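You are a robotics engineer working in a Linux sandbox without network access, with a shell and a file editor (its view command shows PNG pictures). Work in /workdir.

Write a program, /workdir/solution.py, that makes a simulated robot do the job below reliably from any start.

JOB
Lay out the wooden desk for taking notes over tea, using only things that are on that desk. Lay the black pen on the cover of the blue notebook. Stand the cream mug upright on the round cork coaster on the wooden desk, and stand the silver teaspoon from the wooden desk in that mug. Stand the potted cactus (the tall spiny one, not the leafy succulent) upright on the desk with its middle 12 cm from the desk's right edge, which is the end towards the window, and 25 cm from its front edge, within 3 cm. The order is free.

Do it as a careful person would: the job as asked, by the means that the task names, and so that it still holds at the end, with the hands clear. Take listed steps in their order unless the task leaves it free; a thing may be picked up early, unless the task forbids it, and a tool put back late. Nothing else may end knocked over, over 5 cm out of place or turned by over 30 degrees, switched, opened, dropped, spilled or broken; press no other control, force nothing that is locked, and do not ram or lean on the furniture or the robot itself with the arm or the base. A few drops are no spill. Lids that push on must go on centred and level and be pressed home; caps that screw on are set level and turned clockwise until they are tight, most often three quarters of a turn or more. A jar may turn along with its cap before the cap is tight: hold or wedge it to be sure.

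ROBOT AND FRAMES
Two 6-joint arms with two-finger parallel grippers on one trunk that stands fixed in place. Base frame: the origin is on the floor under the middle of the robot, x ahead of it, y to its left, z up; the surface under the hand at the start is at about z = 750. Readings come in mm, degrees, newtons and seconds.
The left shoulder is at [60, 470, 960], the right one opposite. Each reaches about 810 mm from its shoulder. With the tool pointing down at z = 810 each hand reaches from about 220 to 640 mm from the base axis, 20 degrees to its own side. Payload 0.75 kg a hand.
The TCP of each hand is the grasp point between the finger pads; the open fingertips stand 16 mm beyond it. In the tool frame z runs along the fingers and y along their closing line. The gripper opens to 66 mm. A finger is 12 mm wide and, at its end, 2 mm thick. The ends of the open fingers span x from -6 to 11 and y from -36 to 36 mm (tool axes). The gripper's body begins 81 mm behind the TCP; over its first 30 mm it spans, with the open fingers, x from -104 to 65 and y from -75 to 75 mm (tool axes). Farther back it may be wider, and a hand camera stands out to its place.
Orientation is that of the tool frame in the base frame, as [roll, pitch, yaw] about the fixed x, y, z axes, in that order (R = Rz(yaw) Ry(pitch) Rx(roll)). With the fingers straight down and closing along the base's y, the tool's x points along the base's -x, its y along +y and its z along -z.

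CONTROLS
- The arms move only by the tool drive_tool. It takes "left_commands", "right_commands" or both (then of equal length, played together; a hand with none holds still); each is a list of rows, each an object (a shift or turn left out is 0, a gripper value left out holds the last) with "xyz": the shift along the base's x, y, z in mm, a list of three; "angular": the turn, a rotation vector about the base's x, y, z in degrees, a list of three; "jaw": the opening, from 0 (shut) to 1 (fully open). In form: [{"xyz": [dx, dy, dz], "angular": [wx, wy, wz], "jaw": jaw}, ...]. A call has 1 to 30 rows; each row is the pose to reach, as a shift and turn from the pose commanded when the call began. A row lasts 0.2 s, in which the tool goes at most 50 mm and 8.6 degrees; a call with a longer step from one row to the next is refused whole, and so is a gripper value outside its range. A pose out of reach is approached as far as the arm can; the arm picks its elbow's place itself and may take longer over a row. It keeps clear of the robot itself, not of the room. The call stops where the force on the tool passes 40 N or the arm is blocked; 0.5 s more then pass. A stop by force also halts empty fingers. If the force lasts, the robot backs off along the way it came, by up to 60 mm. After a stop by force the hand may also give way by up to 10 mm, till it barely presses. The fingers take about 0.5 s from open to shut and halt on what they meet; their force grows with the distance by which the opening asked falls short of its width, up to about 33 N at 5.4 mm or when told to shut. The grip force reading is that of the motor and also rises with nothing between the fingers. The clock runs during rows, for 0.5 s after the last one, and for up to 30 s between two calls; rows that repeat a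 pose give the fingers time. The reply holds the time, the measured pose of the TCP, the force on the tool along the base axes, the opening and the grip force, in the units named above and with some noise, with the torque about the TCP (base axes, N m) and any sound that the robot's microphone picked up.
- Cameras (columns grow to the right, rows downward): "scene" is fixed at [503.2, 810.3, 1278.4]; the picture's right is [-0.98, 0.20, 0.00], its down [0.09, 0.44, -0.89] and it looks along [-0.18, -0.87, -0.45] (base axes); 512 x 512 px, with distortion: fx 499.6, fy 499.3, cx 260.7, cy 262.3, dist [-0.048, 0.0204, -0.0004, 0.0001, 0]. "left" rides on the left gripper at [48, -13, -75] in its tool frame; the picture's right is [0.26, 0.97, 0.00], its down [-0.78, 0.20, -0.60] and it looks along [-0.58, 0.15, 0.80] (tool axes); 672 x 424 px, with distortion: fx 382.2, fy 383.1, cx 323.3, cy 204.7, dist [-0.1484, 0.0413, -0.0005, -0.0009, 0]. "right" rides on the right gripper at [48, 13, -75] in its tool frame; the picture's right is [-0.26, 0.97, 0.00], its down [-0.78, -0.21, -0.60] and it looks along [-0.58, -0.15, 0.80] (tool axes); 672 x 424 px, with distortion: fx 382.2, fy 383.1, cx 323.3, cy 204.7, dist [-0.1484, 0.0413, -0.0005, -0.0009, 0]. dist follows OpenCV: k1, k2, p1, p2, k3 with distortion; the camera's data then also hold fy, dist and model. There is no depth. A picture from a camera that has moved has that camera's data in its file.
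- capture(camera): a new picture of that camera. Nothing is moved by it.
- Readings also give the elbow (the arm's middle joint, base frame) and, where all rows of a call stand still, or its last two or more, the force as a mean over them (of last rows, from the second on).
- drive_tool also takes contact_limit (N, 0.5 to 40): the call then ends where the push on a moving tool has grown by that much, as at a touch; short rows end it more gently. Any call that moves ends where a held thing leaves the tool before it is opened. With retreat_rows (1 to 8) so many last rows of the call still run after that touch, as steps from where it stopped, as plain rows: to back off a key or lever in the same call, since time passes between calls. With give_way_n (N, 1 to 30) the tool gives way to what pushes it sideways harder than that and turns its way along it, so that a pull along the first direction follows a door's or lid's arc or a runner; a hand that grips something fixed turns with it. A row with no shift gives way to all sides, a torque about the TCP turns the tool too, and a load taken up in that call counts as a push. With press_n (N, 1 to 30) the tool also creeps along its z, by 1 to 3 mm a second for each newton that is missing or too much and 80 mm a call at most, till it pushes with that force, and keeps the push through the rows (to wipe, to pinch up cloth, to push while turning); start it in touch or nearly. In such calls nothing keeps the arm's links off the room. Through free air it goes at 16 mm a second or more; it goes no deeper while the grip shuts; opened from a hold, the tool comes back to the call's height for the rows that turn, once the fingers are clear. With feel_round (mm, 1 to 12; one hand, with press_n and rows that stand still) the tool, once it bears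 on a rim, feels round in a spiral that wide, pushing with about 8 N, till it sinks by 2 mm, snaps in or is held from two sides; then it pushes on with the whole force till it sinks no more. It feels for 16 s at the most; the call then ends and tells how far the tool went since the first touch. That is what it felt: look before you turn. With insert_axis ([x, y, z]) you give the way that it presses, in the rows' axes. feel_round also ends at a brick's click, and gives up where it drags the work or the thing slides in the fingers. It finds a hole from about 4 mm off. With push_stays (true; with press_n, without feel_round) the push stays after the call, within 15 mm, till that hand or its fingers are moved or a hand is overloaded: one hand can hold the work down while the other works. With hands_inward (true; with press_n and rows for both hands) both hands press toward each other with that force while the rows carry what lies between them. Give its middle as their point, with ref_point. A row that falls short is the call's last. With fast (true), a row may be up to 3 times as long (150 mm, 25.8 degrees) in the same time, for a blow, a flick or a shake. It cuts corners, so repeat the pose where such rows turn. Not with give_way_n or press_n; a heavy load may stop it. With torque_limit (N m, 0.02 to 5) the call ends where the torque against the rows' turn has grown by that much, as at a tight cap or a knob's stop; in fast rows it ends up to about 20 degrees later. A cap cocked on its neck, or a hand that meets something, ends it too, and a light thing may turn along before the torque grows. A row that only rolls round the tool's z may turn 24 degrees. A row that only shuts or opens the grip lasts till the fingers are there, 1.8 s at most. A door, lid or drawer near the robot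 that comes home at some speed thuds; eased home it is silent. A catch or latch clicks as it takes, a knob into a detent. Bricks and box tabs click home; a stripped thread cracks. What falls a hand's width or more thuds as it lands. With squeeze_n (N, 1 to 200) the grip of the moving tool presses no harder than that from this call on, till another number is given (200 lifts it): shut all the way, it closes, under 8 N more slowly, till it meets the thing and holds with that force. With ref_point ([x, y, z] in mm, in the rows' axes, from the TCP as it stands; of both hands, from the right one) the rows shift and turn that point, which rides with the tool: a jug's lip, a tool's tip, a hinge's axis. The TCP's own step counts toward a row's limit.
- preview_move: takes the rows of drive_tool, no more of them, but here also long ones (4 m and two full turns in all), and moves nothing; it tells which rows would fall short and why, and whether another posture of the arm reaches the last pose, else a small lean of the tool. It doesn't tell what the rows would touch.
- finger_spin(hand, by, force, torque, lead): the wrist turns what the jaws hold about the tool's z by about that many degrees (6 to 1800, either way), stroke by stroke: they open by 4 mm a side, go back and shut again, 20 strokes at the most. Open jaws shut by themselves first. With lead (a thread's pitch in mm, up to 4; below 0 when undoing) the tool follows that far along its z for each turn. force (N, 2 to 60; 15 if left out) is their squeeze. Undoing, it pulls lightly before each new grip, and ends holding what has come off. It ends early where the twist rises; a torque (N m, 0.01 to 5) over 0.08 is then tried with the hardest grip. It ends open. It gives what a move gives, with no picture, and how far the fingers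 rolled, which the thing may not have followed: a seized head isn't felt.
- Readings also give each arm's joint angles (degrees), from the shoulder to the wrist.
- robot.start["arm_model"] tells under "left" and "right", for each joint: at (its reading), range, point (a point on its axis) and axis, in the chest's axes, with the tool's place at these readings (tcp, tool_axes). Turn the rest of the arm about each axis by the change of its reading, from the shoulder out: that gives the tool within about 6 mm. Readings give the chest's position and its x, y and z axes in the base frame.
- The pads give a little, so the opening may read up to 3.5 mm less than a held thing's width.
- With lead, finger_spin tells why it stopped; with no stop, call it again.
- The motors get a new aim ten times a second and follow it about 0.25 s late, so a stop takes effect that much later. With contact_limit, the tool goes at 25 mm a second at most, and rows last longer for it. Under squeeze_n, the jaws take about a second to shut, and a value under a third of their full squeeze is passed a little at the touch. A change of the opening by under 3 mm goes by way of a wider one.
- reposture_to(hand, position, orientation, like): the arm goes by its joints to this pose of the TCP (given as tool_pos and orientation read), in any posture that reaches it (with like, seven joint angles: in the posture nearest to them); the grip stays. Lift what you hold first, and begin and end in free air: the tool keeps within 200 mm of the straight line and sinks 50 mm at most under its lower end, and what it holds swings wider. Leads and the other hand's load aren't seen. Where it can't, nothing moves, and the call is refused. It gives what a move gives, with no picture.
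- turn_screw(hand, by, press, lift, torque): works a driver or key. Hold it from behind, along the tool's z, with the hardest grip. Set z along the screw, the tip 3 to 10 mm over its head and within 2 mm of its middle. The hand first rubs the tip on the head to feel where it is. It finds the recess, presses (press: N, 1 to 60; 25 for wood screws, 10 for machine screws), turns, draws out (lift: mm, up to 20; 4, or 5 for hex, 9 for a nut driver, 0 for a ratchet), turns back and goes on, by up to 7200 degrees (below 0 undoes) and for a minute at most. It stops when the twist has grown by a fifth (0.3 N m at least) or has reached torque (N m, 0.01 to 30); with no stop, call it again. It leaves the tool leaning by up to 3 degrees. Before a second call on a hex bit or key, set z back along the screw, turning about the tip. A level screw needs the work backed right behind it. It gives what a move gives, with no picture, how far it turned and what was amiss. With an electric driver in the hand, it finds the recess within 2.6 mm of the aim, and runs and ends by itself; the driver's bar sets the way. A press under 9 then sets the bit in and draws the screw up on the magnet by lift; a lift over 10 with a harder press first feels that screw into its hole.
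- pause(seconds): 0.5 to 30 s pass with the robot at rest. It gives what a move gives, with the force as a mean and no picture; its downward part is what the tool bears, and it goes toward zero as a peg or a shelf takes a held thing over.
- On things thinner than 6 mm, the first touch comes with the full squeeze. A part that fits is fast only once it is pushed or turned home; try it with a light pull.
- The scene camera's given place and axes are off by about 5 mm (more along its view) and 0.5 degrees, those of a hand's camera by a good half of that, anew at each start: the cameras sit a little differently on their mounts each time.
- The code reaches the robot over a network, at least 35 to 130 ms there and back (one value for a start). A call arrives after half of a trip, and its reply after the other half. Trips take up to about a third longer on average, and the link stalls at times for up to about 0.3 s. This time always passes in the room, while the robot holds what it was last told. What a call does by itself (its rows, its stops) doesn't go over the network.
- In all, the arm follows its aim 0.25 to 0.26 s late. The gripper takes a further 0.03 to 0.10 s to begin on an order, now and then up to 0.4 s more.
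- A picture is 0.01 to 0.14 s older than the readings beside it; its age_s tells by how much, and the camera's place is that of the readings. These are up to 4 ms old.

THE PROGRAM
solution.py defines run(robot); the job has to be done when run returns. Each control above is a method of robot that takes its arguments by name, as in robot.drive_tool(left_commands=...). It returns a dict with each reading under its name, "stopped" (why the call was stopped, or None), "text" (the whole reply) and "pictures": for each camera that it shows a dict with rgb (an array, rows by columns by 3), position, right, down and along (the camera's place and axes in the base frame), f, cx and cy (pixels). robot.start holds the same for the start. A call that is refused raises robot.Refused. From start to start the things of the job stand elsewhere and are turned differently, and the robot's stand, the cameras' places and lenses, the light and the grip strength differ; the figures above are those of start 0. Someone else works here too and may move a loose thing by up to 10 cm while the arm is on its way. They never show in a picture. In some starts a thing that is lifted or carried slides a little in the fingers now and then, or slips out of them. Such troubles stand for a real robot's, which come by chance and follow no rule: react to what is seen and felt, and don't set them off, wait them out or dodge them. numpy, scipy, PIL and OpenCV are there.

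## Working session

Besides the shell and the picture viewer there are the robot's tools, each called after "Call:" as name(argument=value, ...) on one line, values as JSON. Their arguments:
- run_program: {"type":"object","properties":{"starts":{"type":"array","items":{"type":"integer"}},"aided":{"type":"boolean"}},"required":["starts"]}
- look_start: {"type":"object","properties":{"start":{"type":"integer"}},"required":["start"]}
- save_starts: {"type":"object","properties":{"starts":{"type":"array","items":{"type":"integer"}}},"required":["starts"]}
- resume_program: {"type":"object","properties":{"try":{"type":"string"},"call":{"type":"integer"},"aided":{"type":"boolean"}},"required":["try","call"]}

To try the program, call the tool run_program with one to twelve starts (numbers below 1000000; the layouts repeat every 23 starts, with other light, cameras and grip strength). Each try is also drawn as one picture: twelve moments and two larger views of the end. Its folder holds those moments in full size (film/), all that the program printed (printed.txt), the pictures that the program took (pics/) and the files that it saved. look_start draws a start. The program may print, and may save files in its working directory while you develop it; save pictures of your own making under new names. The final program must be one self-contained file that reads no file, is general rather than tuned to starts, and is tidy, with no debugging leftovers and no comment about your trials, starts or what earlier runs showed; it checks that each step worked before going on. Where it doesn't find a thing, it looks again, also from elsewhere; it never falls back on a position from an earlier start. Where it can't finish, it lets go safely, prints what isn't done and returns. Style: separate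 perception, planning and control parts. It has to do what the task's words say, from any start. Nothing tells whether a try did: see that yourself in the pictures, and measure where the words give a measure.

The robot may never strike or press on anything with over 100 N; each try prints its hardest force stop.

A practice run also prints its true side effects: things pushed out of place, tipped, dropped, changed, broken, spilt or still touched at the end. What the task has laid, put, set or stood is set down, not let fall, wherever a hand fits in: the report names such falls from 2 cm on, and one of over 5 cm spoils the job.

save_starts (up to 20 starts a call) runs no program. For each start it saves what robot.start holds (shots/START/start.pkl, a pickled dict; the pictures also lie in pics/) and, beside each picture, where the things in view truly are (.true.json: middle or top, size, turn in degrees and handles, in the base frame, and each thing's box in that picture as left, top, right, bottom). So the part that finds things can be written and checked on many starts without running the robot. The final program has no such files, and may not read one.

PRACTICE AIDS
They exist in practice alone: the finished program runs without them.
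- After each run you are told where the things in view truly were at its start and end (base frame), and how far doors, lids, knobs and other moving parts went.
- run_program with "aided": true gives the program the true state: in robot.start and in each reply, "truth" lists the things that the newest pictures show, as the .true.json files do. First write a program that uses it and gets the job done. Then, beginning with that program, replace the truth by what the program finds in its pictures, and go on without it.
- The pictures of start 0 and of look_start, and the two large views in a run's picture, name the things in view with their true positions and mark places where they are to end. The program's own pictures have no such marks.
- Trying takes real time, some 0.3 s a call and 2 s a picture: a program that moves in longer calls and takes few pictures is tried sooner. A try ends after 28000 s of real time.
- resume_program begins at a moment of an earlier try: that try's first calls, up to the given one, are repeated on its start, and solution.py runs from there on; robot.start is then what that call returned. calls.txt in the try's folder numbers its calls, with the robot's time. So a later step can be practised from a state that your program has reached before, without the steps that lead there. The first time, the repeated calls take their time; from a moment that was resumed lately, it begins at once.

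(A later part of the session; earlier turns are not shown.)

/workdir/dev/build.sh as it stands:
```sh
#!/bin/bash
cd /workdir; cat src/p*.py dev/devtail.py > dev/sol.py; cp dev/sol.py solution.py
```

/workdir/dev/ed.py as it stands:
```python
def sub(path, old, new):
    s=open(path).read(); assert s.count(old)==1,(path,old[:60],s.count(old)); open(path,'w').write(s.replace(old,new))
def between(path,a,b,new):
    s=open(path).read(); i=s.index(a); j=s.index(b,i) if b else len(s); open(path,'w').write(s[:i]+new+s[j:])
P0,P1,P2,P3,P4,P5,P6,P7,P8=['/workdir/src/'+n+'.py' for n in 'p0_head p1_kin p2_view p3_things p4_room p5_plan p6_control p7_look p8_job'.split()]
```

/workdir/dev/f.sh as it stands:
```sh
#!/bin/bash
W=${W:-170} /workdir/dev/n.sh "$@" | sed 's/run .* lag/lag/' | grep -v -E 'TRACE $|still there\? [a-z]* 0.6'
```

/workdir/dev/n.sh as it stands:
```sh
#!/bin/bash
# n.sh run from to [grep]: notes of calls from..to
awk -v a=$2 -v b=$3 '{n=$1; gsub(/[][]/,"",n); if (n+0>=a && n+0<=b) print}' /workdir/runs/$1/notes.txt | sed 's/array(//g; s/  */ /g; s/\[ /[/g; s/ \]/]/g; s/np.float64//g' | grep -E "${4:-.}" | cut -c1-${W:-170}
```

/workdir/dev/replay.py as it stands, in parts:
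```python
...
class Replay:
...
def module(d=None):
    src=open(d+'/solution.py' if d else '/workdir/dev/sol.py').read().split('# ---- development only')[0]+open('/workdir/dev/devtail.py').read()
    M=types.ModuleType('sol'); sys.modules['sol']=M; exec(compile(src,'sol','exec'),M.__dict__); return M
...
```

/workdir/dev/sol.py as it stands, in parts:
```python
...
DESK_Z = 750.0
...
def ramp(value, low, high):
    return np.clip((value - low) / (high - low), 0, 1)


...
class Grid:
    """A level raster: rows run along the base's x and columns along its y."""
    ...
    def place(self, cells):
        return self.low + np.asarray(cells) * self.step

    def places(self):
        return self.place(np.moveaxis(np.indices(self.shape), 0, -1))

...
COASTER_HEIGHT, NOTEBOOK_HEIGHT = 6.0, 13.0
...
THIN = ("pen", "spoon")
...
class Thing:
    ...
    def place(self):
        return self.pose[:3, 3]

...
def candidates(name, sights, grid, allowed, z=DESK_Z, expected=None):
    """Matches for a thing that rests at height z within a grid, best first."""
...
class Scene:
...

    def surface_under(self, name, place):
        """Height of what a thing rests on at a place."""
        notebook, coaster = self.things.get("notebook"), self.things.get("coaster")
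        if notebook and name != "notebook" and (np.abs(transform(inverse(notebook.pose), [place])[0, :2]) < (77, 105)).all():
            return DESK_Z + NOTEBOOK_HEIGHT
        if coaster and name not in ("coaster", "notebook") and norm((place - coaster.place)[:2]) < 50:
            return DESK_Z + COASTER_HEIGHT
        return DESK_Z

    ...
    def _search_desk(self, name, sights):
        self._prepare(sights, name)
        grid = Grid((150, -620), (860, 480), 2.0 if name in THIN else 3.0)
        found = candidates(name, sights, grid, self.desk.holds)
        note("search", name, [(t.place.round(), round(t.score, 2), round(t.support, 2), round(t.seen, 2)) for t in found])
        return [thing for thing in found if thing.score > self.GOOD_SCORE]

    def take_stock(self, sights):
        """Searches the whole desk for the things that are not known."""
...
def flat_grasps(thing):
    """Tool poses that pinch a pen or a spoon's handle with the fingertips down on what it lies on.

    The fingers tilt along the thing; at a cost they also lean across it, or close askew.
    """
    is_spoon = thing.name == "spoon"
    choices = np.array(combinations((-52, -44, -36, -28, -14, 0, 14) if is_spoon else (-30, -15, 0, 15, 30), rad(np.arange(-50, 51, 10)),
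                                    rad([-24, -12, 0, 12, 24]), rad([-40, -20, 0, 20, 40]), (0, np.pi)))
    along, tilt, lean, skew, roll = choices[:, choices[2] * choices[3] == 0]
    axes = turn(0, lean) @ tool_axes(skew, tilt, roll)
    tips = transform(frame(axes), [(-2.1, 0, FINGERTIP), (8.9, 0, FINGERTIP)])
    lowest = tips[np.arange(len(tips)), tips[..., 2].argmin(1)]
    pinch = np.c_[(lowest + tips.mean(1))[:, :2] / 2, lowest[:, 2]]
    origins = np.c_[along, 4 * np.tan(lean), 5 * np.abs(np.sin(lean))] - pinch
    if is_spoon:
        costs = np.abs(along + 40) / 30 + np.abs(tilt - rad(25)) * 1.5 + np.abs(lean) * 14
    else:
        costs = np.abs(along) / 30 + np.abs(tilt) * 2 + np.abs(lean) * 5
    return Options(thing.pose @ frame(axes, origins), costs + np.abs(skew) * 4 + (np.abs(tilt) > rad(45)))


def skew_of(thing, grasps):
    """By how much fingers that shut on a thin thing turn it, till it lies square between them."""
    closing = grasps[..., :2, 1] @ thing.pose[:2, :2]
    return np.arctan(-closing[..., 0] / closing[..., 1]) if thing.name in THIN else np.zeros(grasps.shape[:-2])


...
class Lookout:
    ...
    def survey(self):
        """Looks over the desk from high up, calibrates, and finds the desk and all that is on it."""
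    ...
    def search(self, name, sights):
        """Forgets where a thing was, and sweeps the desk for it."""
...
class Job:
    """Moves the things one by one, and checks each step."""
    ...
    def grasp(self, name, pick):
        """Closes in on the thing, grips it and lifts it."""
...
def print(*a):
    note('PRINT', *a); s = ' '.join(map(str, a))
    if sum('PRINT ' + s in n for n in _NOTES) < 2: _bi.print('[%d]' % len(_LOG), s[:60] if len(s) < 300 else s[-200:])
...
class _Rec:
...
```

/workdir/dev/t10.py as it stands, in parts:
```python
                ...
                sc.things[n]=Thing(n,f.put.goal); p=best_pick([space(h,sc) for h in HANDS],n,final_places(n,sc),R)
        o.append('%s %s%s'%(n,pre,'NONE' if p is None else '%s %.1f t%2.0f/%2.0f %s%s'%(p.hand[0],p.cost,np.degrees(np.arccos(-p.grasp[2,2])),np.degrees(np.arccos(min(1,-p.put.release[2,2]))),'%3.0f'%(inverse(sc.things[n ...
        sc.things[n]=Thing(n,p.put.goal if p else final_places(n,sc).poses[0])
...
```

```bash
cd /workdir && cat > /tmp/e.py <<'E'
import sys; sys.path.insert(0,'/workdir/dev')
from ed import *
sub(P5,"np.abs(lean) * 14\n","np.abs(lean) * (10 + 25 * ramp(along, -14, -36))\n")
sub(P5,"    The fingers tilt along the thing; at a cost they also lean across it, or close askew.","    The fingers tilt along the thing. At a cost they close askew, or lean across it, which lifts one off a flat handle.")
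sub(P5,"np.abs(skew) * 4 +","np.abs(skew) * 3 +")
sub(P4,'''        found = candidates(name, sights, grid, self.desk.holds)
''','''        found = candidates(name, sights, grid, self.desk.holds)
        if name in THIN and "notebook" in self.things:
            middle = self.things["notebook"].place[:2]
            found += candidates(name, sights, Grid(middle - 220, middle + 220, 2.0), self.on_notebook, DESK_Z + NOTEBOOK_HEIGHT)
''')
between(P4,'    def surface_under(','        if coaster and name','''    def on_notebook(self, places):
        pose = self.things["notebook"].pose
        return (np.abs((places[..., :2] - pose[:2, 3]) @ pose[:2, :2]) < (77, 105)).all(-1)

    def surface_under(self, name, place):
        """Height of what a thing rests on at a place."""
        coaster = self.things.get("coaster")
        if "notebook" in self.things and name != "notebook" and self.on_notebook(place):
            return DESK_Z + NOTEBOOK_HEIGHT
''')
sub('/workdir/dev/t10.py',"""'*' if len(p.lifts)>2 else ' ')""","""('*' if len(p.lifts)>2 else ' ')+(' l%.0f s%.0f'%(np.degrees(abs(np.arcsin(p.grasp[2,1]))),np.degrees(abs(skew_of(sc.things[n],p.grasp))))).replace(' l0','').replace(' s0',''))""")
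E
python3 /tmp/e.py && dev/build.sh && cat > dev/sv.py <<'E'
import sys; sys.path.insert(0,'/workdir/dev')
from replay import *
import re
for d in sys.argv[2:]:
    M=module(); r=Replay(d)
    j=M.Job(M._Rec(r))
    try: j.lookout.survey()
    except Stop: pass
    for n in M._NOTES:
        if re.search(sys.argv[1],n): print(d[5:],re.sub(r' +',' ',n).replace('array','').replace('np.float64','')[:260])
E
(python3 dev/t10.py | cut -c1-200 | grep -E " [ls][0-9]|direct" & python3 dev/sv.py 'search (pen|spoon)' runs/017_start103 runs/017_start99 runs/016_start13 runs/016_start21 runs/015_start4; wait)
```

```text
 1 pen l 1.4 t 0/ 0  -2  | mug l 1.5 t20/20  80  | spoon [direct 8.6 via ('r', 4.9, array([ 275.00, -205.00]), array([  0.00,   0.00,  30.00]))]r 2.8 t30/40 -34  | cactus r 3.1 t58/58  32  23.2s
 6 pen l 1.6 t 0/ 0  -2  | mug l 2.7 t30/30  81  | spoon [direct 8.2 via ('r', 5.1, array([327.00, -86.00]), array([  0.00,   0.00,  30.00]))]l 3.2 t20/50 -41  | cactus r 1.8 t50/50  32  28.8s
 7 pen l 3.3 t12/12  -2* l12 | mug r 1.8 t20/20  80  | spoon [direct None via ('r', 5.5, array([ 318.00, -285.00]), array([ 30.00,   0.00,  30.00]))]r 2.8 t30/40 -34  | cactus r 1.6 t50/50  32  25.1s
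 9 pen r 3.6 t12/12   2  l12 | mug r 2.0 t20/20  80  | spoon r 3.7 t 0/70 -38  | cactus r 2.1 t50/50  32* 1.5s
12 pen l 3.0 t16/16   3  l12 | mug r 2.0 t30/30  81  | spoon r 3.0 t30/40 -34  | cactus r 3.4 t50/50  32  1.2s
17 pen l 3.2 t16/16   2  l12 | mug l 3.5 t40/40  82  | spoon r 3.5 t10/60 -34  | cactus r 1.7 t50/50  32  1.4s
19 pen l 2.7 t12/12  -2  l12 | mug l 2.1 t20/20  80  | spoon [direct None via ('r', 3.6, array([ 329.00, -131.00]), array([ 30.00,   0.00,  30.00]))]r 2.9 t30/40 -34  | cactus r 2.1 t58/58  32  30.0s
20 pen l 2.8 t 0/ 0   2  | mug r 2.0 t20/20  80  | spoon [direct 6.9 via ('r', 2.9, array([ 346.00, -229.00]), array([ 15.00,   0.00,  30.00]))]r 3.2 t20/50 -34  | cactus r 1.7 t50/50  32  22.7s
22 pen l 4.1 t40/40   2  s20 | mug l 2.7 t40/40  82  | spoon r 3.6 t30/40 -34  | cactus r 1.8 t50/50  32  1.2s
017_start103 [29] search pen [(([445., 90., 750.]), 0.8, 0.89, 6.07), (([464., 92., 750.]), 0.6, 0.71, 6.42), (([426., 89., 750.]), 0.58, 0.72, 5.86), (([401., 369., 763.]), 0.09, 0.2, 6.01), (([434., 367., 763.]), 0.08, 0.19, 5.98), (([463., 366., 763.]), 0.08, 0.19, 5.93
017_start103 [29] search spoon [(([ 314., -138., 750.]), 0.55, 0.71, 5.59), (([438., 87., 750.]), 0.44, 0.58, 5.95), (([424., 87., 750.]), 0.33, 0.51, 5.88), (([365., 319., 763.]), 0.12, 0.31, 6.33), (([363., 299., 763.]), 0.11, 0.32, 6.64), (([397., 378., 763.]), 0.07, 0.
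017_start99 [42] search pen [(([231., -24., 750.]), 0.68, 0.82, 5.4), (([221., -13., 750.]), 0.6, 0.79, 5.0), (([248., -42., 750.]), 0.52, 0.7, 5.38), (([357., 158., 763.]), 0.16, 0.27, 7.45), (([361., 230., 763.]), 0.16, 0.26, 7.55), (([360., 202., 763.]), 0.14, 0.25, 7.
017_start99 [42] search spoon [(([ 213., -237., 750.]), 0.46, 0.7, 5.12), (([224., -18., 750.]), 0.4, 0.6, 4.93), (([225., -19., 750.]), 0.32, 0.56, 5.28), (([361., 157., 763.]), 0.13, 0.27, 7.38), (([360., 221., 763.]), 0.06, 0.15, 7.45), (([352., 138., 763.]), 0.05, 0.1
016_start13 [29] search pen [(([462., 90., 750.]), 0.8, 0.88, 6.88), (([444., 85., 750.]), 0.62, 0.76, 6.55), (([481., 97., 750.]), 0.59, 0.7, 7.53), (([369., 340., 763.]), 0.11, 0.21, 5.76), (([387., 329., 763.]), 0.1, 0.22, 6.01), (([417., 311., 763.]), 0.09, 0.19, 6.29
016_start13 [29] search spoon [(([302., 32., 750.]), 0.58, 0.78, 5.37), (([464., 95., 750.]), 0.38, 0.53, 7.04), (([479., 95., 750.]), 0.32, 0.5, 7.33), (([287., 298., 763.]), 0.1, 0.32, 6.2), (([310., 333., 763.]), 0.09, 0.26, 6.09), (([374., 338., 763.]), 0.05, 0.14, 6.
016_start21 [29] search pen [(([302., -48., 750.]), 0.67, 0.8, 3.75), (([299., -35., 750.]), 0.52, 0.68, 3.83), (([308., -70., 750.]), 0.44, 0.58, 3.79), (([403., 272., 763.]), 0.11, 0.22, 6.46), (([449., 272., 763.]), 0.1, 0.22, 6.41), (([471., 271., 763.]), 0.1, 0.2, 6.
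016_start21 [29] search spoon [(([ 322., -220., 750.]), 0.59, 0.76, 6.58), (([305., -46., 750.]), 0.38, 0.57, 3.61), (([299., -24., 750.]), 0.28, 0.46, 3.79), (([365., 225., 763.]), 0.11, 0.33, 7.09), (([364., 266., 763.]), 0.11, 0.3, 6.83), (([364., 190., 763.]), 0.1, 0.
015_start4 [29] search pen [(([306., 5., 750.]), 0.74, 0.84, 5.37), (([323., 5., 750.]), 0.62, 0.76, 5.4), (([285., 4., 750.]), 0.53, 0.67, 5.53), (([431., 311., 763.]), 0.1, 0.21, 5.75), (([459., 299., 763.]), 0.09, 0.19, 5.83), (([398., 323., 763.]), 0.09, 0.2, 5.75)]
015_start4 [29] search spoon [(([ 314., -283., 750.]), 0.56, 0.73, 6.16), (([310., 8., 750.]), 0.41, 0.6, 5.43), (([289., 4., 750.]), 0.33, 0.55, 5.24), (([362., 326., 763.]), 0.11, 0.31, 6.03), (([503., 292., 763.]), 0.07, 0.17, 5.76), (([428., 327., 763.]), 0.06, 0.18,
```

Call:
run_program(starts=[116,121,122,137,124,135,107], aided=true)

```text
start 116: the program ran to its end; ended at 383 s after 195 calls; force stops 0; side effects: none; picture: runs/018_start116/film.png
truly, at the start (base frame, mm): potted cactus middle [723.0, -232.0, 811.0], turned -112.0 degrees; desk window end top [270.0, -80.0, 750.0], turned -90.0 degrees; pen middle [271.0, 84.0, 755.0], turned -59.0 degrees; notebook middle [352.0, 311.0, 756.0], turned -30.0 degrees; mug middle [438.0, 104.0, 797.0], turned 98.0 degrees; coaster top [390.0, -20.0, 756.0], turned -90.0 degrees; teaspoon middle [225.0, -155.0, 757.0], turned -104.0 degrees; coaster middle [390.0, -20.0, 753.0], turned -90.0 degrees; teaspoon middle [680.0, -850.0, 817.0], turned -82.0 degrees
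truly, at the end (base frame, mm): potted cactus middle [376.0, -165.0, 811.0], turned -37.0 degrees; desk window end top [270.0, -80.0, 750.0], turned -90.0 degrees; pen middle [359.0, 307.0, 768.0], turned 60.0 degrees; notebook middle [352.0, 311.0, 756.0], turned -30.0 degrees; mug middle [398.0, -8.0, 803.0], turned 69.0 degrees; coaster top [390.0, -20.0, 756.0], turned -90.0 degrees; teaspoon middle [410.0, -23.0, 825.0], turned -176.0 degrees; mouse battery cover middle [568.0, 398.0, 778.0], turned -102.0 degrees; computer mouse middle [591.0, 393.0, 764.0], turned -102.0 degrees; mouse mat middle [601.0, 401.0, 751.0], turned -99.0 degrees
truly, parts that move: main mouse button slides from 0 (shut) to 1 (open) mm: -0 at the start, -0 to -0 on the way, -0 at the end; menu mouse button slides from 0 (shut) to 1 (open) mm: -0 at the start, -0 to -0 on the way, -0 at the end; scroll wheel turns from 0 (shut) to 360 (open) degrees: -0 at the start, -0 to -0 on the way, -0 at the end; second alt key slides from 0 (shut) to 1 (open) mm: -0 at the start, -0 to -0 on the way, -0 at the end; monitor screen turns from 0 (shut) to 20 (open) degrees: -0.1 at the start, -0.1 to -0.1 on the way, -0.1 at the end; night mode button slides from 0 (shut) to 1 (open) mm: -0 at the start, -0 to -0 on the way, -0 at the end; monitor power button slides from 0 (shut) to 1 (open) mm: -0 at the start, -0 to -0 on the way, -0 at the end; monitor neck turns from 0 (shut) to -30 (open) degrees: 0 at the start, 0 to 0 on the way, 0 at the end
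[68] mug: things have been moved
[104] spoon: the arm does not reach that far
cpu 95 calls 195

start 121: the program ran to its end; ended at 434 s after 199 calls; force stops 0; side effects: none; picture: runs/018_start121/film.png
truly, at the start (base frame, mm): potted cactus middle [626.0, -146.0, 811.0], turned -85.0 degrees; desk window end top [320.0, -30.0, 750.0], turned -90.0 degrees; pen middle [280.0, 9.0, 755.0], turned -76.0 degrees; notebook middle [390.0, 282.0, 756.0], turned -97.0 degrees; mug middle [598.0, 105.0, 797.0], turned -155.0 degrees; coaster top [440.0, 30.0, 756.0], turned -90.0 degrees; teaspoon middle [227.0, -36.0, 757.0], turned -88.0 degrees; coaster middle [440.0, 30.0, 753.0], turned -90.0 degrees; night mode button middle [675.0, 11.0, 888.0], slid to -0.0 (shut 0.0, open 1.0); monitor power button middle [675.0, 11.0, 865.0], slid to -0.0 (shut 0.0, open 1.0)
truly, at the end (base frame, mm): potted cactus middle [422.0, -110.0, 811.0], turned -80.0 degrees; desk window end top [320.0, -30.0, 750.0], turned -90.0 degrees; pen middle [392.0, 279.0, 768.0], turned -7.0 degrees; notebook middle [390.0, 282.0, 756.0], turned -97.0 degrees; mug middle [425.0, 19.0, 803.0], turned -159.0 degrees; coaster top [440.0, 29.0, 756.0], turned -90.0 degrees; teaspoon middle [443.0, 45.0, 826.0], turned -95.0 degrees; mouse battery cover middle [618.0, 448.0, 778.0], turned -102.0 degrees; computer mouse middle [641.0, 443.0, 764.0], turned -102.0 degrees
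truly, parts that move: night mode button slides from 0 (shut) to 1 (open) mm: -0 at the start, -0 to -0 on the way, -0 at the end; monitor power button slides from 0 (shut) to 1 (open) mm: -0 at the start, -0 to -0 on the way, -0 at the end; menu mouse button slides from 0 (shut) to 1 (open) mm: -0 at the start, -0 to -0 on the way, -0 at the end; scroll wheel turns from 0 (shut) to 360 (open) degrees: -0 at the start, -0 to -0 on the way, -0 at the end; main mouse button slides from 0 (shut) to 1 (open) mm: -0 at the start, -0 to -0 on the way, -0 at the end; monitor screen turns from 0 (shut) to 20 (open) degrees: -0.1 at the start, -0.1 to -0.1 on the way, -0.1 at the end; monitor neck turns from 0 (shut) to -30 (open) degrees: 0 at the start, 0 to 0 on the way, 0 at the end
cpu 109 calls 199

start 122: the program ran to its end; ended at 441 s after 206 calls; force stops 0; side effects: none; picture: runs/018_start122/film.png
truly, at the start (base frame, mm): potted cactus middle [500.0, -242.0, 811.0], turned -136.0 degrees; desk window end top [270.0, -180.0, 750.0], turned -90.0 degrees; pen middle [234.0, -23.0, 755.0], turned 133.0 degrees; notebook middle [316.0, 207.0, 756.0], turned -93.0 degrees; mug middle [562.0, -121.0, 797.0], turned 39.0 degrees; coaster top [390.0, -120.0, 756.0], turned -90.0 degrees; teaspoon middle [218.0, -235.0, 757.0], turned 48.0 degrees; coaster middle [390.0, -120.0, 753.0], turned -90.0 degrees; night mode button middle [625.0, -139.0, 888.0], slid to -0.0 (shut 0.0, open 1.0); monitor power button middle [625.0, -139.0, 865.0], slid to -0.0 (shut 0.0, open 1.0); monitor screen middle [763.0, 69.0, 970.0], turned to -0.1 degrees (shut 0.0, open 20.0); mouse battery cover middle [568.0, 298.0, 778.0], turned -102.0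 degrees; computer mouse middle [591.0, 293.0, 764.0], turned -102.0 degrees
truly, at the end (base frame, mm): potted cactus middle [396.0, -267.0, 811.0], turned -106.0 degrees; desk window end top [270.0, -180.0, 750.0], turned -90.0 degrees; pen middle [316.0, 213.0, 767.0], turned 162.0 degrees; notebook middle [317.0, 209.0, 756.0], turned -93.0 degrees; mug middle [385.0, -103.0, 803.0], turned 108.0 degrees; coaster top [391.0, -120.0, 756.0], turned -90.0 degrees; teaspoon middle [386.0, -107.0, 823.0], turned -64.0 degrees; mouse battery cover middle [568.0, 298.0, 778.0], turned -102.0 degrees; computer mouse middle [591.0, 293.0, 764.0], turned -102.0 degrees
truly, parts that move: night mode button slides from 0 (shut) to 1 (open) mm: -0 at the start, -0 to -0 on the way, -0 at the end; monitor power button slides from 0 (shut) to 1 (open) mm: -0 at the start, -0 to -0 on the way, -0 at the end; monitor screen turns from 0 (shut) to 20 (open) degrees: -0.1 at the start, -0.1 to -0.1 on the way, -0.1 at the end; touchpad slides from 0 (shut) to 1 (open) mm: -0 at the start, -0 to -0 on the way, -0 at the end; laptop power button slides from 0 (shut) to 1 (open) mm: -0 at the start, -0 to -0 on the way, -0 at the end; delete key slides from 0 (shut) to 1 (open) mm: -0 at the start, -0 to -0 on the way, -0 at the end; main mouse button slides from 0 (shut) to 1 (open) mm: -0 at the start, -0 to -0 on the way, -0 at the end; scroll wheel turns from 0 (shut) to 360 (open) degrees: -0 at the start, -0 to -0 on the way, -0 at the end
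cpu 105 calls 206

start 137: the program ran to its end; ended at 355 s after 171 calls; force stops 1, the hardest at 40 N; side effects: none; picture: runs/018_start137/film.png
truly, at the start (base frame, mm): potted cactus middle [642.0, -244.0, 811.0], turned -100.0 degrees; desk window end top [370.0, -180.0, 750.0], turned -90.0 degrees; pen middle [326.0, -107.0, 755.0], turned -124.0 degrees; notebook middle [349.0, 212.0, 756.0], turned -34.0 degrees; mug middle [602.0, 69.0, 797.0], turned -1.0 degrees; coaster top [466.0, -31.0, 756.0], turned 109.0 degrees; teaspoon middle [307.0, -268.0, 757.0], turned 85.0 degrees; coaster middle [466.0, -31.0, 753.0], turned 109.0 degrees
truly, at the end (base frame, mm): potted cactus middle [472.0, -262.0, 811.0], turned -130.0 degrees; desk window end top [370.0, -180.0, 750.0], turned -90.0 degrees; pen middle [351.0, 205.0, 768.0], turned -125.0 degrees; notebook middle [349.0, 212.0, 756.0], turned -34.0 degrees; mug middle [484.0, -40.0, 803.0], turned -20.0 degrees; coaster top [466.0, -32.0, 756.0], turned 109.0 degrees; teaspoon middle [469.0, -18.0, 824.0], turned -104.0 degrees
truly, parts that move: main mouse button slides from 0 (shut) to 1 (open) mm: -0 at the start, -0 to -0 on the way, -0 at the end; scroll wheel turns from 0 (shut) to 360 (open) degrees: -0 at the start, -0 to -0 on the way, -0 at the end; menu mouse button slides from 0 (shut) to 1 (open) mm: -0 at the start, -0 to -0 on the way, -0 at the end; touchpad slides from 0 (shut) to 1 (open) mm: -0 at the start, -0 to -0 on the way, -0 at the end; night mode button slides from 0 (shut) to 1 (open) mm: -0 at the start, -0 to -0 on the way, -0 at the end; monitor power button slides from 0 (shut) to 1 (open) mm: -0 at the start, -0 to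 -0 on the way, -0 at the end; monitor screen turns from 0 (shut) to 20 (open) degrees: -0.1 at the start, -0.1 to -0.1 on the way, -0.1 at the end; monitor neck turns from 0 (shut) to -30 (open) degrees: 0 at the start, 0 to 0 on the way, 0 at the end
[95] spoon: stopped in row 7 (right hand): the held thing left th
cpu 79 calls 171

start 124: the program ran to its end; ended at 350 s after 173 calls; force stops 0; side effects: none; picture: runs/018_start124/film.png
truly, at the start (base frame, mm): potted cactus middle [544.0, -506.0, 811.0], turned 72.0 degrees; desk window end top [276.0, -247.0, 750.0], turned -135.0 degrees; pen middle [351.0, -88.0, 755.0], turned -175.0 degrees; notebook middle [525.0, -37.0, 756.0], turned -134.0 degrees; mug middle [640.0, -259.0, 797.0], turned -77.0 degrees; coaster top [458.0, -236.0, 756.0], turned -44.0 degrees; teaspoon middle [290.0, -226.0, 757.0], turned 76.0 degrees; coaster middle [458.0, -236.0, 753.0], turned -44.0 degrees; mug middle [120.0, -1153.0, 857.0], turned 65.0 degrees; teaspoon middle [21.0, -1082.0, 817.0], turned -127.0 degrees
truly, at the end (base frame, mm): potted cactus middle [283.0, -383.0, 811.0], turned 138.0 degrees; desk window end top [276.0, -247.0, 750.0], turned -135.0 degrees; pen middle [496.0, -59.0, 768.0], turned 137.0 degrees; notebook middle [525.0, -37.0, 756.0], turned -134.0 degrees; mug middle [451.0, -252.0, 803.0], turned -117.0 degrees; coaster top [459.0, -236.0, 756.0], turned -44.0 degrees; teaspoon middle [475.0, -244.0, 824.0], turned 145.0 degrees; night mode button middle [556.0, -469.0, 888.0], slid to -0.0 (shut 0.0, open 1.0); monitor power button middle [556.0, -469.0, 865.0], slid to -0.0 (shut 0.0, open 1.0); coaster middle [459.0, -236.0, 753.0],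 turned -44.0 degrees
truly, parts that move: night mode button slides from 0 (shut) to 1 (open) mm: -0 at the start, -0 to -0 on the way, -0 at the end; monitor power button slides from 0 (shut) to 1 (open) mm: -0 at the start, -0 to -0 on the way, -0 at the end; monitor screen turns from 0 (shut) to 20 (open) degrees: -0.1 at the start, -0.1 to -0.1 on the way, -0.1 at the end; monitor neck turns from 0 (shut) to -30 (open) degrees: 0 at the start, 0 to 0 on the way, 0 at the end; menu mouse button slides from 0 (shut) to 1 (open) mm: -0 at the start, -0 to -0 on the way, -0 at the end; scroll wheel turns from 0 (shut) to 360 (open) degrees: -0 at the start, -0 to -0 on the way, -0 at the end; main mouse button slides from 0 (shut) to 1 (open) mm: -0 at the start, -0 to -0 on the way, -0 at the end
[66] mug: things have been moved
cpu 75 calls 173

start 135: the program ran to its end; ended at 554 s after 255 calls; force stops 0; side effects: none; picture: runs/018_start135/film.png
truly, at the start (base frame, mm): potted cactus middle [597.0, -306.0, 811.0], turned -44.0 degrees; desk window end top [320.0, -180.0, 750.0], turned -90.0 degrees; pen middle [264.0, -60.0, 755.0], turned -163.0 degrees; notebook middle [338.0, 207.0, 756.0], turned 168.0 degrees; mug middle [590.0, -112.0, 797.0], turned 68.0 degrees; coaster top [440.0, -120.0, 756.0], turned -90.0 degrees; teaspoon middle [246.0, -179.0, 757.0], turned -23.0 degrees; coaster middle [440.0, -120.0, 753.0], turned -90.0 degrees; night mode button middle [675.0, -139.0, 888.0], slid to -0.0 (shut 0.0, open 1.0); monitor power button middle [675.0, -139.0, 865.0], slid to -0.0 (shut 0.0, open 1.0)
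truly, at the end (base frame, mm): potted cactus middle [422.0, -264.0, 811.0], turned -29.0 degrees; desk window end top [320.0, -180.0, 750.0], turned -90.0 degrees; pen middle [337.0, 200.0, 768.0], turned -101.0 degrees; notebook middle [340.0, 206.0, 756.0], turned 168.0 degrees; mug middle [458.0, -113.0, 803.0], turned 22.0 degrees; coaster top [441.0, -119.0, 756.0], turned -90.0 degrees; teaspoon middle [456.0, -124.0, 824.0], turned -173.0 degrees; mouse battery cover middle [618.0, 298.0, 778.0], turned -102.0 degrees
truly, parts that move: night mode button slides from 0 (shut) to 1 (open) mm: -0 at the start, -0 to -0 on the way, -0 at the end; monitor power button slides from 0 (shut) to 1 (open) mm: -0 at the start, -0 to -0 on the way, -0 at the end; main mouse button slides from 0 (shut) to 1 (open) mm: -0 at the start, -0 to -0 on the way, -0 at the end; scroll wheel turns from 0 (shut) to 360 (open) degrees: -0 at the start, -0 to -0 on the way, -0 at the end; menu mouse button slides from 0 (shut) to 1 (open) mm: -0 at the start, -0 to -0 on the way, -0 at the end; down arrow key slides from 0 (shut) to 1 (open) mm: -0 at the start, -0 to -0 on the way, -0 at the end; left arrow key slides from 0 (shut) to 1 (open) mm: -0 at the start, -0 to -0 on the way, -0 at the end; home key slides from 0 (shut) to 1 (open) mm: -0 at the start, -0 to -0 on the way, -0 at the end
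[99] spoon: the fingers do not hold it
[150] spoon: stopped in row 15 (right hand): the held thing left t
cpu 174 calls 255

start 107: the program ran to its end; ended at 747 s after 367 calls; force stops 0; side effects: mug tipped; coaster was pushed out of place; picture: runs/018_start107/film.png
truly, at the start (base frame, mm): potted cactus middle [755.0, -292.0, 811.0], turned -59.0 degrees; desk window end top [370.0, -130.0, 750.0], turned -90.0 degrees; pen middle [328.0, -49.0, 755.0], turned -13.0 degrees; notebook middle [331.0, 240.0, 756.0], turned 156.0 degrees; mug middle [616.0, 39.0, 797.0], turned -67.0 degrees; coaster top [490.0, -70.0, 756.0], turned -90.0 degrees; teaspoon middle [286.0, -105.0, 757.0], turned -3.0 degrees; coaster middle [490.0, -70.0, 753.0], turned -90.0 degrees; night mode button middle [725.0, -89.0, 888.0], slid to -0.0 (shut 0.0, open 1.0); monitor power button middle [725.0, -89.0, 865.0], slid to -0.0 (shut 0.0, open 1.0)
truly, at the end (base frame, mm): potted cactus middle [467.0, -216.0, 811.0], turned 19.0 degrees; desk window end top [370.0, -130.0, 750.0], turned -90.0 degrees; pen middle [332.0, 241.0, 768.0], turned 65.0 degrees; notebook middle [331.0, 240.0, 756.0], turned 156.0 degrees; mug middle [502.0, -94.0, 785.0], turned -61.0 degrees; coaster top [455.0, -110.0, 756.0], turned -97.0 degrees; teaspoon middle [286.0, -105.0, 757.0], turned -3.0 degrees
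truly, parts that move: night mode button slides from 0 (shut) to 1 (open) mm: -0 at the start, -0 to -0 on the way, -0 at the end; monitor power button slides from 0 (shut) to 1 (open) mm: -0 at the start, -0 to -0 on the way, -0 at the end; main mouse button slides from 0 (shut) to 1 (open) mm: -0 at the start, -0 to -0 on the way, -0 at the end; menu mouse button slides from 0 (shut) to 1 (open) mm: -0 at the start, -0 to -0 on the way, -0 at the end; scroll wheel turns from 0 (shut) to 360 (open) degrees: -0 at the start, -0 to -0 on the way, -0 at the end; left arrow key slides from 0 (shut) to 1 (open) mm: -0 at the start, -0 to -0 on the way, -0 at the end; monitor screen turns from 0 (shut) to 20 (open) degrees: -0.1 at the start, -0.1 to -0.1 on the way, -0.1 at the end; monitor neck turns from 0 (shut) to -30 (open) degrees: 0 at the start, 0 to 0 on the way, 0 at the end
[83] mug: stopped in row 4 (left hand): the held thing left the t
[122] mug: the mug was not found
[249] spoon: the mug was not found
[367] Not done: the mug does not stand on the coaster
[367] Not done: the teaspoon does not stand in the mug
cpu 111 calls 367
```

```bash
cd /workdir && W=200 dev/f.sh 018_start107 64 95 | head -70
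```

```text
[64] relocate mug [612. 59. 750.] [([610.6, 58.5, 750.]), 0.56, 0.79, 1.0), ([610.7, 58.8, 750.]), 0.39, 0.79, 1.0), ([643.5, 31.5, 750.]), 0.14, 0.22, 1.0), ([646.5, 52.8, 750.]), 0.14, 0.22, 1.0)]
[65] moved left miss [-2.13 -0.07 -0.87] lag [0.08 -0.05 0.22 -0.31 0.21 0.24] F [4.0, -2.6, 5.9] 
[65] pick left tilt 40.0 [-27.33 24.67 84.35] 4.2 skew 0.0 lean -0.0
[66] confirm mug [3.2 0.8 0.] -0.0 0.87 0.35
[67] moved left miss [0.45 -0.1 -0.96] lag [-0.05 0.19 0.76 -0.45 0.05 0.21] F [-19.9, 16.0, 1.5] 
[68] still there? mug 0.12 0.69 0.33 [0.4 0. 0.]
[69] moved left miss [-0.21 -0.22 -0.51] lag [-0.14 0.24 0.88 -0.07 -0.01 -0.06] F [-23.2, 18.5, 3.3] 
[69] grasp miss [-0.22 -0.23 -0.52] [0.47 -0.26 0.28]
[71] TRUE mug [621.0, 41.0, 798.0] yaw -62.0 tilt 1 was [616.0, 39.0, 797.0]
[71] gripped mug 9.1 [-0.53 -0.94 -0.23]
[72] TRUE held mug [616.0, 52.0, 804.0] off [5.5 0.4 -0.8] in tool [-3.6 1.3 4.] tilt 3 believed 1 gap 8.0
[72] moved left miss [-0.8 1.75 -6.1] lag [-0.07 3.71 0.14 -0.37 0.29 0.41] F [24.6, -19.2, -10.1] 
[73] TRUE held mug [597.0, 73.0, 809.0] off [10.9 -3.3 -22.5] in tool [6.1 -1.6 24.4] tilt 2 believed 0 gap 4.9
[73] moved left miss [0.92 0.45 3.95] lag [0.01 3.09 0.15 -0.38 0.25 0.57] F [18.9, -15.0, -8.0] 
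[74] TRUE held mug [519.0, -74.0, 800.0] off [20.9 9.9 -41.8] in tool [17.3 18.8 40.4] tilt 23 believed 1 gap 4.9
[74] TRUE coaster [464.0, -104.0, 753.0] yaw -95.0 tilt 0 was [490.0, -70.0, 753.0]
[74] moved left miss [4.49 2.28 8.3] lag [0.58 -0.06 0.62 0.17 0.37 0.22] F [-9.4, 15.5, 4.4] 
[76] TRUE held mug [519.0, -74.0, 800.0] off [21.1 10.4 -41.7] in tool [17.4 19.4 40.2] tilt 23 believed 1 gap 4.9
[76] moved right miss [1.21 0.66 0.27] lag [-0.18 0.37 -0.25 -0.02 0.34 0.06] F [3.2, 2.3, 6.0] 
[77] in grip [(0.29, 1.0, 4, 16), (0.29, 1.01, 4, 21), (0.28, 1.08, 5, 21)]
[77] relocate coaster [493. -67. 750.] [([466.4, -101.3, 750.]), 0.49, 0.68, 1.0), ([472.7, -109.1, 750.]), 0.1, 0.17, 1.0), ([451.9, -103.5, 750.]), 0.09, 0.16, 0.85), ([501.1, -76.1, 750.]), 0.06, 0
[78] TRUE held mug [519.0, -75.0, 800.0] off [20.3 9.4 -41.6] in tool [17.5 18.1 40.] tilt 23 believed 1 gap 4.9
[78] moved right miss [-1.2 1.9 -1.2] lag [0.1 1.58 0.1 0.04 -0.44 -0.32] F [13.4, 2.2, 5.1] 
[79] TRUE held mug [505.0, -92.0, 795.0] off [38.7 32.7 -49.5] in tool [20.2 48.1 47.9] tilt 49 believed 2 gap 5.7
[79] TRUE coaster [459.0, -109.0, 753.0] yaw -95.0 tilt 0 was [464.0, -104.0, 753.0]
[79] moved left miss [-0.41 -3.89 10.45] lag [-0.02 -0.94 1.28 0.7 -0.84 -0.15] F [-14.8, 23.4, 5.0] 
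[81] TRUE held mug [505.0, -92.0, 795.0] off [38.5 33.1 -49.8] in tool [20.8 48.3 47.8] tilt 49 believed 2 gap 5.3
[81] moved right miss [0.19 0.78 -0.34] lag [-0.03 0.39 0.73 -0.4 0.24 0.25] F [-12.7, -7.1, 0.7] 
[82] in grip [(0.15, 0.92, 7, 21), (0.15, 1.0, 24, 25), (0.13, 0.98, 22, 32)]
[82] relocate coaster [466. -101. 750.] [([462.2, -107.1, 750.]), 0.43, 0.7, 0.64), ([462.2, -107.1, 750.]), 0.35, 0.7, 0.64), ([447., -124., 750.]), 0.06, 0.11, 0.66), ([435.2, -120.1, 750.]), 0.06, 
[83] TRUE held mug [504.0, -98.0, 792.0] off [45.8 33.9 -48.2] in tool [15.4 52.9 50.4] tilt 57 believed 1 gap 0.0
[83] PRINT mug: stopped in row 4 (left hand): the held thing left the tool
[84] TRUE mug [502.0, -94.0, 785.0] yaw -61.0 tilt 79 was [504.0, -98.0, 792.0]
[84] TRUE coaster [455.0, -110.0, 753.0] yaw -97.0 tilt 0 was [459.0, -109.0, 753.0]
[85] moved left miss [2.06 2.97 -11.8] lag [0.73 2.63 0.94 0.15 -0.95 0.07] F [16.6, -26.6, -2.3] 
[88] moved right miss [-1.6 -2.9 0.54] lag [-0.2 1.58 0.61 -0.06 0.14 -0.17] F [15.2, 8.1, -1.3] 
[89] relocate mug [459. -114. 750.] [([481.9, -78.7, 756.]), 0.15, 0.24, 0.94), ([500.5, -109.1, 756.]), 0.13, 0.22, 0.81), ([511.4, -79.5, 756.]), 0.09, 0.16, 0.76), ([458.3, -126.4, 756.]), 0.06, 0.
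[90] moved right miss [-1.13 0.27 4.38] lag [-0.23 -0.62 0.34 -0. 0.71 -0.41] F [2.2, 0.7, 7.1] 
[91] relocate mug [459. -114. 750.] [([482.4, -79.4, 756.]), 0.14, 0.23, 1.69), ([502.5, -107.1, 756.]), 0.1, 0.18, 1.65), ([518.7, -64.7, 756.]), 0.1, 0.17, 1.41), ([466.5, -107.4, 756.]), 0.06, 0.12
[92] moved right miss [-0.58 -1.27 -2.14] lag [0.05 -0.36 1.67 -0.21 -0.33 -0.49] F [-2.1, -0.5, 2.6] 
[93] relocate mug [459. -114. 750.] [([507.3, -105.2, 756.]), 0.14, 0.24, 2.63), ([482.4, -79.8, 756.]), 0.12, 0.19, 2.69), ([517.8, -61.6, 756.]), 0.12, 0.18, 2.25), ([463. , -117.2, 756.]), 0.05, 0.
[94] moved left miss [4.8 0.1 4.5] lag [0.73 2.14 -0.87 0.06 -0.38 0.78] F [14.1, -2.8, 5.7] 
[95] moved right miss [1.04 -0.81 -2.66] lag [-0.42 1.93 1.09 0.3 -0.57 -0.01] F [27.5, 13.2, 6.0] 
```

View /workdir/runs/018_start107/film.png

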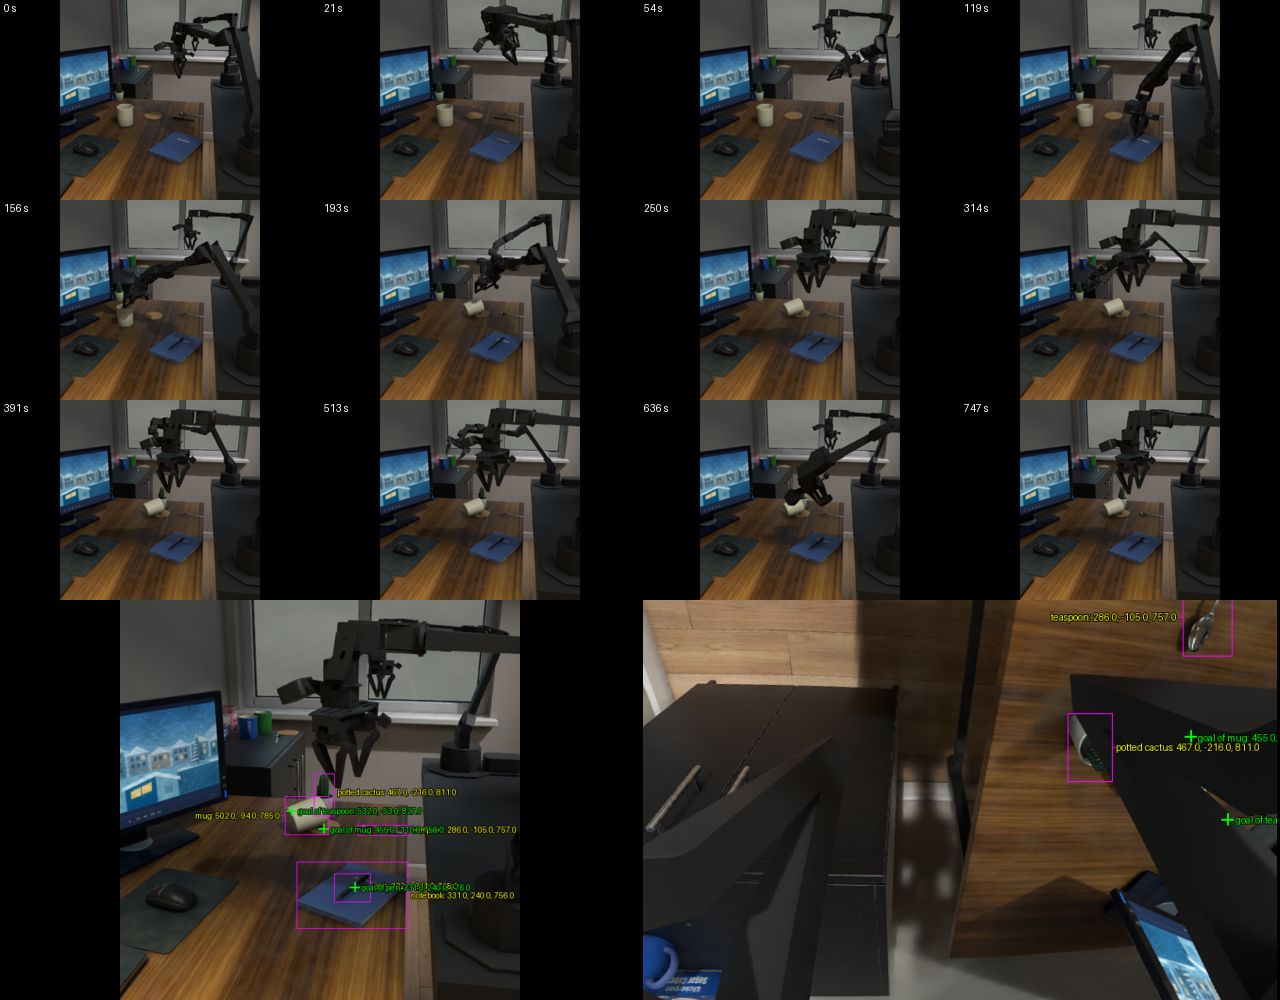

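```bash
cd /workdir && cat > dev/slides.py <<'E'
import glob,re,sys
import numpy as np
n=sys.argv[2]
for d in sorted(glob.glob(sys.argv[1])):
    try: L=open(d+'/notes.txt').read().split('\n')
    except: continue
    o=[]; last=None
    for l in L:
        l=re.sub(r' +',' ',l).replace('[ ','[').replace(' ]',']')
        if '] pick ' in l: tilt=l.split()[4]
        if '] gripped '+n in l: o.append('\n    '*bool(o)+'t%s G%s'%(tilt[:-2],l.split()[3])); last=None
        m=re.search(r'\[(\d+)\] TRUE held '+n+r' \[\S+ \S+ (\S+)\] off \[(\S+) (\S+) (\S+)\].*tilt (\S+) believed (\S+) gap (\S+)',l)
        if m:
            v=np.array([float(x) for x in m.groups()[2:5]]+[abs(float(m[6].replace('None','0'))-float(m[7]))*0.7,float(m[8])*4])
            if last is None or np.abs(v-last).max()>4: o.append('[%s] d%.0f,%.0f a%s/%s g%s'%(m[1],np.hypot(*v[:2]),v[2],m[6],m[7],m[8])); last=v
    print(d[5:].replace('start',''),' '.join(o)[:330])
E
python3 dev/slides.py 'runs/01[3-9]*' mug
```

```text
013_1 t10 G4.0 [88] d8,1 a1/1 g4.0 [94] d2,-0 a4/0 g4.0 [100] d3,-4 a0/2 g26.0
013_20 t30 G6.0 [78] d3,0 a1/1 g6.0 
    t40 G9.9 [101] d3,3 a4/1 g8.4 
    t30 G4.8 [213] d17,0 a0/1 g4.8 [221] d5,-1 a2/1 g4.8 
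    t40 G9.3 [241] d2,-1 a6/1 g8.1 [243] d6,-0 a11/2 g6.9 [247] d7,-0 a2/2 g6.9
013_6 t30 G6.0 [78] d3,-0 a0/1 g6.0 [80] d4,-2 a2/0 g6.0 [84] d4,-1 a2/0 g6.0 [90] d3,-3 a0/1 g26.1
013_7 t10 G5.7 [89] d3,-1 a2/1 g5.6 [105] d2,-1 a0/1 g26.5
013_9 t20 G5.2 [70] d19,-0 a3/1 g5.0 [72] d18,-0 a3/2 g5.0 [76] d6,0 a1/1 g5.0 [82] d5,-1 a0/0 g25.9
014_11 t40 G12.6 [86] d5,-4 a8/0 g8.5 [88] d58,-46 a0/2 g0.0 
    t40 G7.4 [105] d9,-3 a6/1 g5.9 [107] d12,-4 a7/0 g5.9 [111] d2,-2 a2/1 g5.9 [117] d2,-3 a0/1 g26.3
014_15 t40 G11.0 [70] d10,0 a7/1 g8.6 [71] d24,-36 a0/1 g0.0 
    t40 G6.7 [91] d8,-0 a2/1 g6.5 [97] d2,-2 a1/0 g6.5 [103] d3,-4 a0/1 g25.6
014_20 t0 G4.2 [81] d3,0 a0/1 g4.2 [93] d3,-3 a0/0 g26.4
014_3 t40 G11.2 [83] d8,-3 a7/1 g8.6 [89] d5,2 a7/12 g8.6 [96] d5,3 a2/5 g8.6 [100] d8,-0 a4/0 g8.6 [106] d8,2 a0/2 g25.6
014_4 t40 G8.9 [73] d2,2 a2/1 g8.8 [76] d3,0 a4/1 g7.8 [86] d3,-3 a0/1 g25.7
014_8 t40 G7.6 [72] d7,-2 a5/1 g6.2 [78] d3,1 a3/1 g6.2 [84] d3,-1 a0/1 g26.2
015_0 t30 G7.1 [70] d6,-1 a1/0 g7.1 [82] d3,-3 a0/2 g26.0
015_10 t30 G5.1 [71] d11,1 a4/0 g5.1 [73] d13,0 a4/0 g5.1 [77] d5,-0 a1/1 g5.1 [83] d6,-2 a0/1 g26.1
015_12 t30 G8.5 [72] d8,-0 a1/1 g8.5 [84] d3,-2 a0/0 g26.5
015_2 t20 G4.3 [73] d10,3 a4/1 g4.3 [75] d8,3 a5/1 g4.3 [79] d7,-2 a1/1 g4.3 [85] d6,-3 a0/2 g26.3
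015_4 t40 G8.6 [70] d10,-18 a5/1 g5.8 [72] d11,-15 a2/0 g4.8 [76] d3,-3 a2/2 g4.8 [84] d3,-3 a0/1 g25.7
015_5 t40 G10.5 [81] d9,-2 a6/1 g8.6 [83] d8,-1 a6/0 g8.6 [89] d5,-1 a2/1 g8.6 [93] d7,-10 a0/1 g26.5
016_13 t30 G5.4 [67] d17,4 a8/0 g4.7 [71] d18,3 a7/1 g4.3 [75] d6,0 a1/0 g4.3 [81] d6,-2 a0/1 g26.3
016_14 t40 G8.0 [95] d8,1 a1/1 g8.0 [103] d6,-1 a1/0 g8.0 [109] d4,-3 a0/1 g25.9
016_16 t30 G6.6 [81] d6,0 a2/0 g6.6 [83] d7,-0 a2/1 g6.2 [87] d4,-0 a1/1 g6.6 [93] d3,-3 a0/2 g26.5
016_17 t40 G8.6 [64] d1,1 a2/0 g8.6 [76] d1,-4 a0/3 g25.4
016_18 t40 G8.6 [74] d10,-1 a2/1 g7.8 [83] d9,1 a1/1 g7.8 [94] d10,-3 a1/1 g7.4 [99] d10,-4 a0/1 g26.1 
    t30 G6.6 [118] d11,-2 a2/1 g6.6 [120] d10,-1 a3/1 g6.6 [124] d5,-1 a2/0 g6.6 [130] d5,-2 a0/1 g25.7
016_19 t20 G4.4 [70] d12,-1 a5/0 g3.7 [76] d3,-2 a1/0 g3.7 [82] d5,-2 a0/1 g25.8
016_21 t40 G7.7 [64] d4,2 a3/1 g7.7 [70] d3,1 a3/0 g7.3 [76] d3,-4 a0/3 g26.2
016_22 t30 G6.4 [77] d8,-1 a1/1 g6.2 [79] d10,-25 a4/0 g3.6 [83] d3,0 a2/0 g3.6 [89] d1,-3 a0/2 g25.8
017_100 t40 G7.9 [72] d1,-1 a1/0 g7.9 [84] d1,-3 a0/1 g25.7
017_103 t40 G7.7 [70] d3,1 a2/0 g7.7 [76] d4,-1 a1/0 g7.7 [82] d2,-2 a0/1 g25.5
017_107 t40 G8.7 [81] d9,-2 a7/0 g6.8 [83] d11,-1 a7/1 g6.5 [87] d4,-0 a0/0 g6.5 [93] d4,-2 a0/1 g25.5
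017_111 t20 G4.3 [70] d7,2 a4/1 g4.3 [76] d2,0 a1/0 g4.3 [82] d1,-1 a0/1 g26.4
017_112 t20 G5.9 [76] d3,-0 a2/0 g5.9 [88] d5,-2 a0/1 g25.7
017_93 t20 G5.5 [92] d10,-2 a3/0 g5.5 [94] d8,-1 a3/0 g5.5 [98] d3,-0 a1/0 g5.2 [104] d3,-2 a0/1 g26.3
017_95 t40 G6.8 [80] d19,2 a6/0 g6.7 [82] d21,-1 a7/1 g6.4 [86] d7,-1 a6/5 g6.4 [93] d8,-4 a0/1 g26.3
017_98 t30 G5.5 [76] d3,-0 a3/0 g5.5 [82] d3,0 a2/0 g4.7 [88] d2,-3 a0/3 g25.7
017_99 t10 G3.6 [85] d4,-0 a1/0 g3.6 [87] d1,-0 a1/1 g3.6 [97] d3,-2 a0/1 g25.6
018_107 t40 G9.1 [72] d6,-1 a3/1 g8.0 [73] d11,-22 a2/0 g4.9 [74] d23,-42 a23/1 g4.9 [79] d51,-50 a49/2 g5.7 [83] d57,-48 a57/1 g0.0
018_116 t20 G5.0 [82] d7,-1 a2/0 g5.0 [84] d8,-23 a4/0 g4.0 [88] d4,-1 a1/0 g4.0 [94] d4,-3 a0/2 g26.0
018_121 t30 G5.5 [79] d5,0 a1/1 g5.2 [80] d11,-20 a4/0 g3.6 [85] d1,-5 a1/1 g3.4 [91] d3,-1 a0/2 g25.5
018_122 t10 G4.8 [88] d4,0 a2/0 g4.8 [100] d6,1 a0/0 g25.9
018_124 t10 G3.7 [82] d2,-0 a1/1 g3.7 [94] d3,-1 a0/1 g25.5
018_135 t20 G5.9 [72] d4,-1 a2/1 g5.9 [74] d4,-1 a2/1 g5.9 [84] d2,-2 a0/2 g25.7
018_137 t30 G6.2 [64] d7,2 a2/1 g5.5 [76] d2,-7 a0/2 g26.1
```

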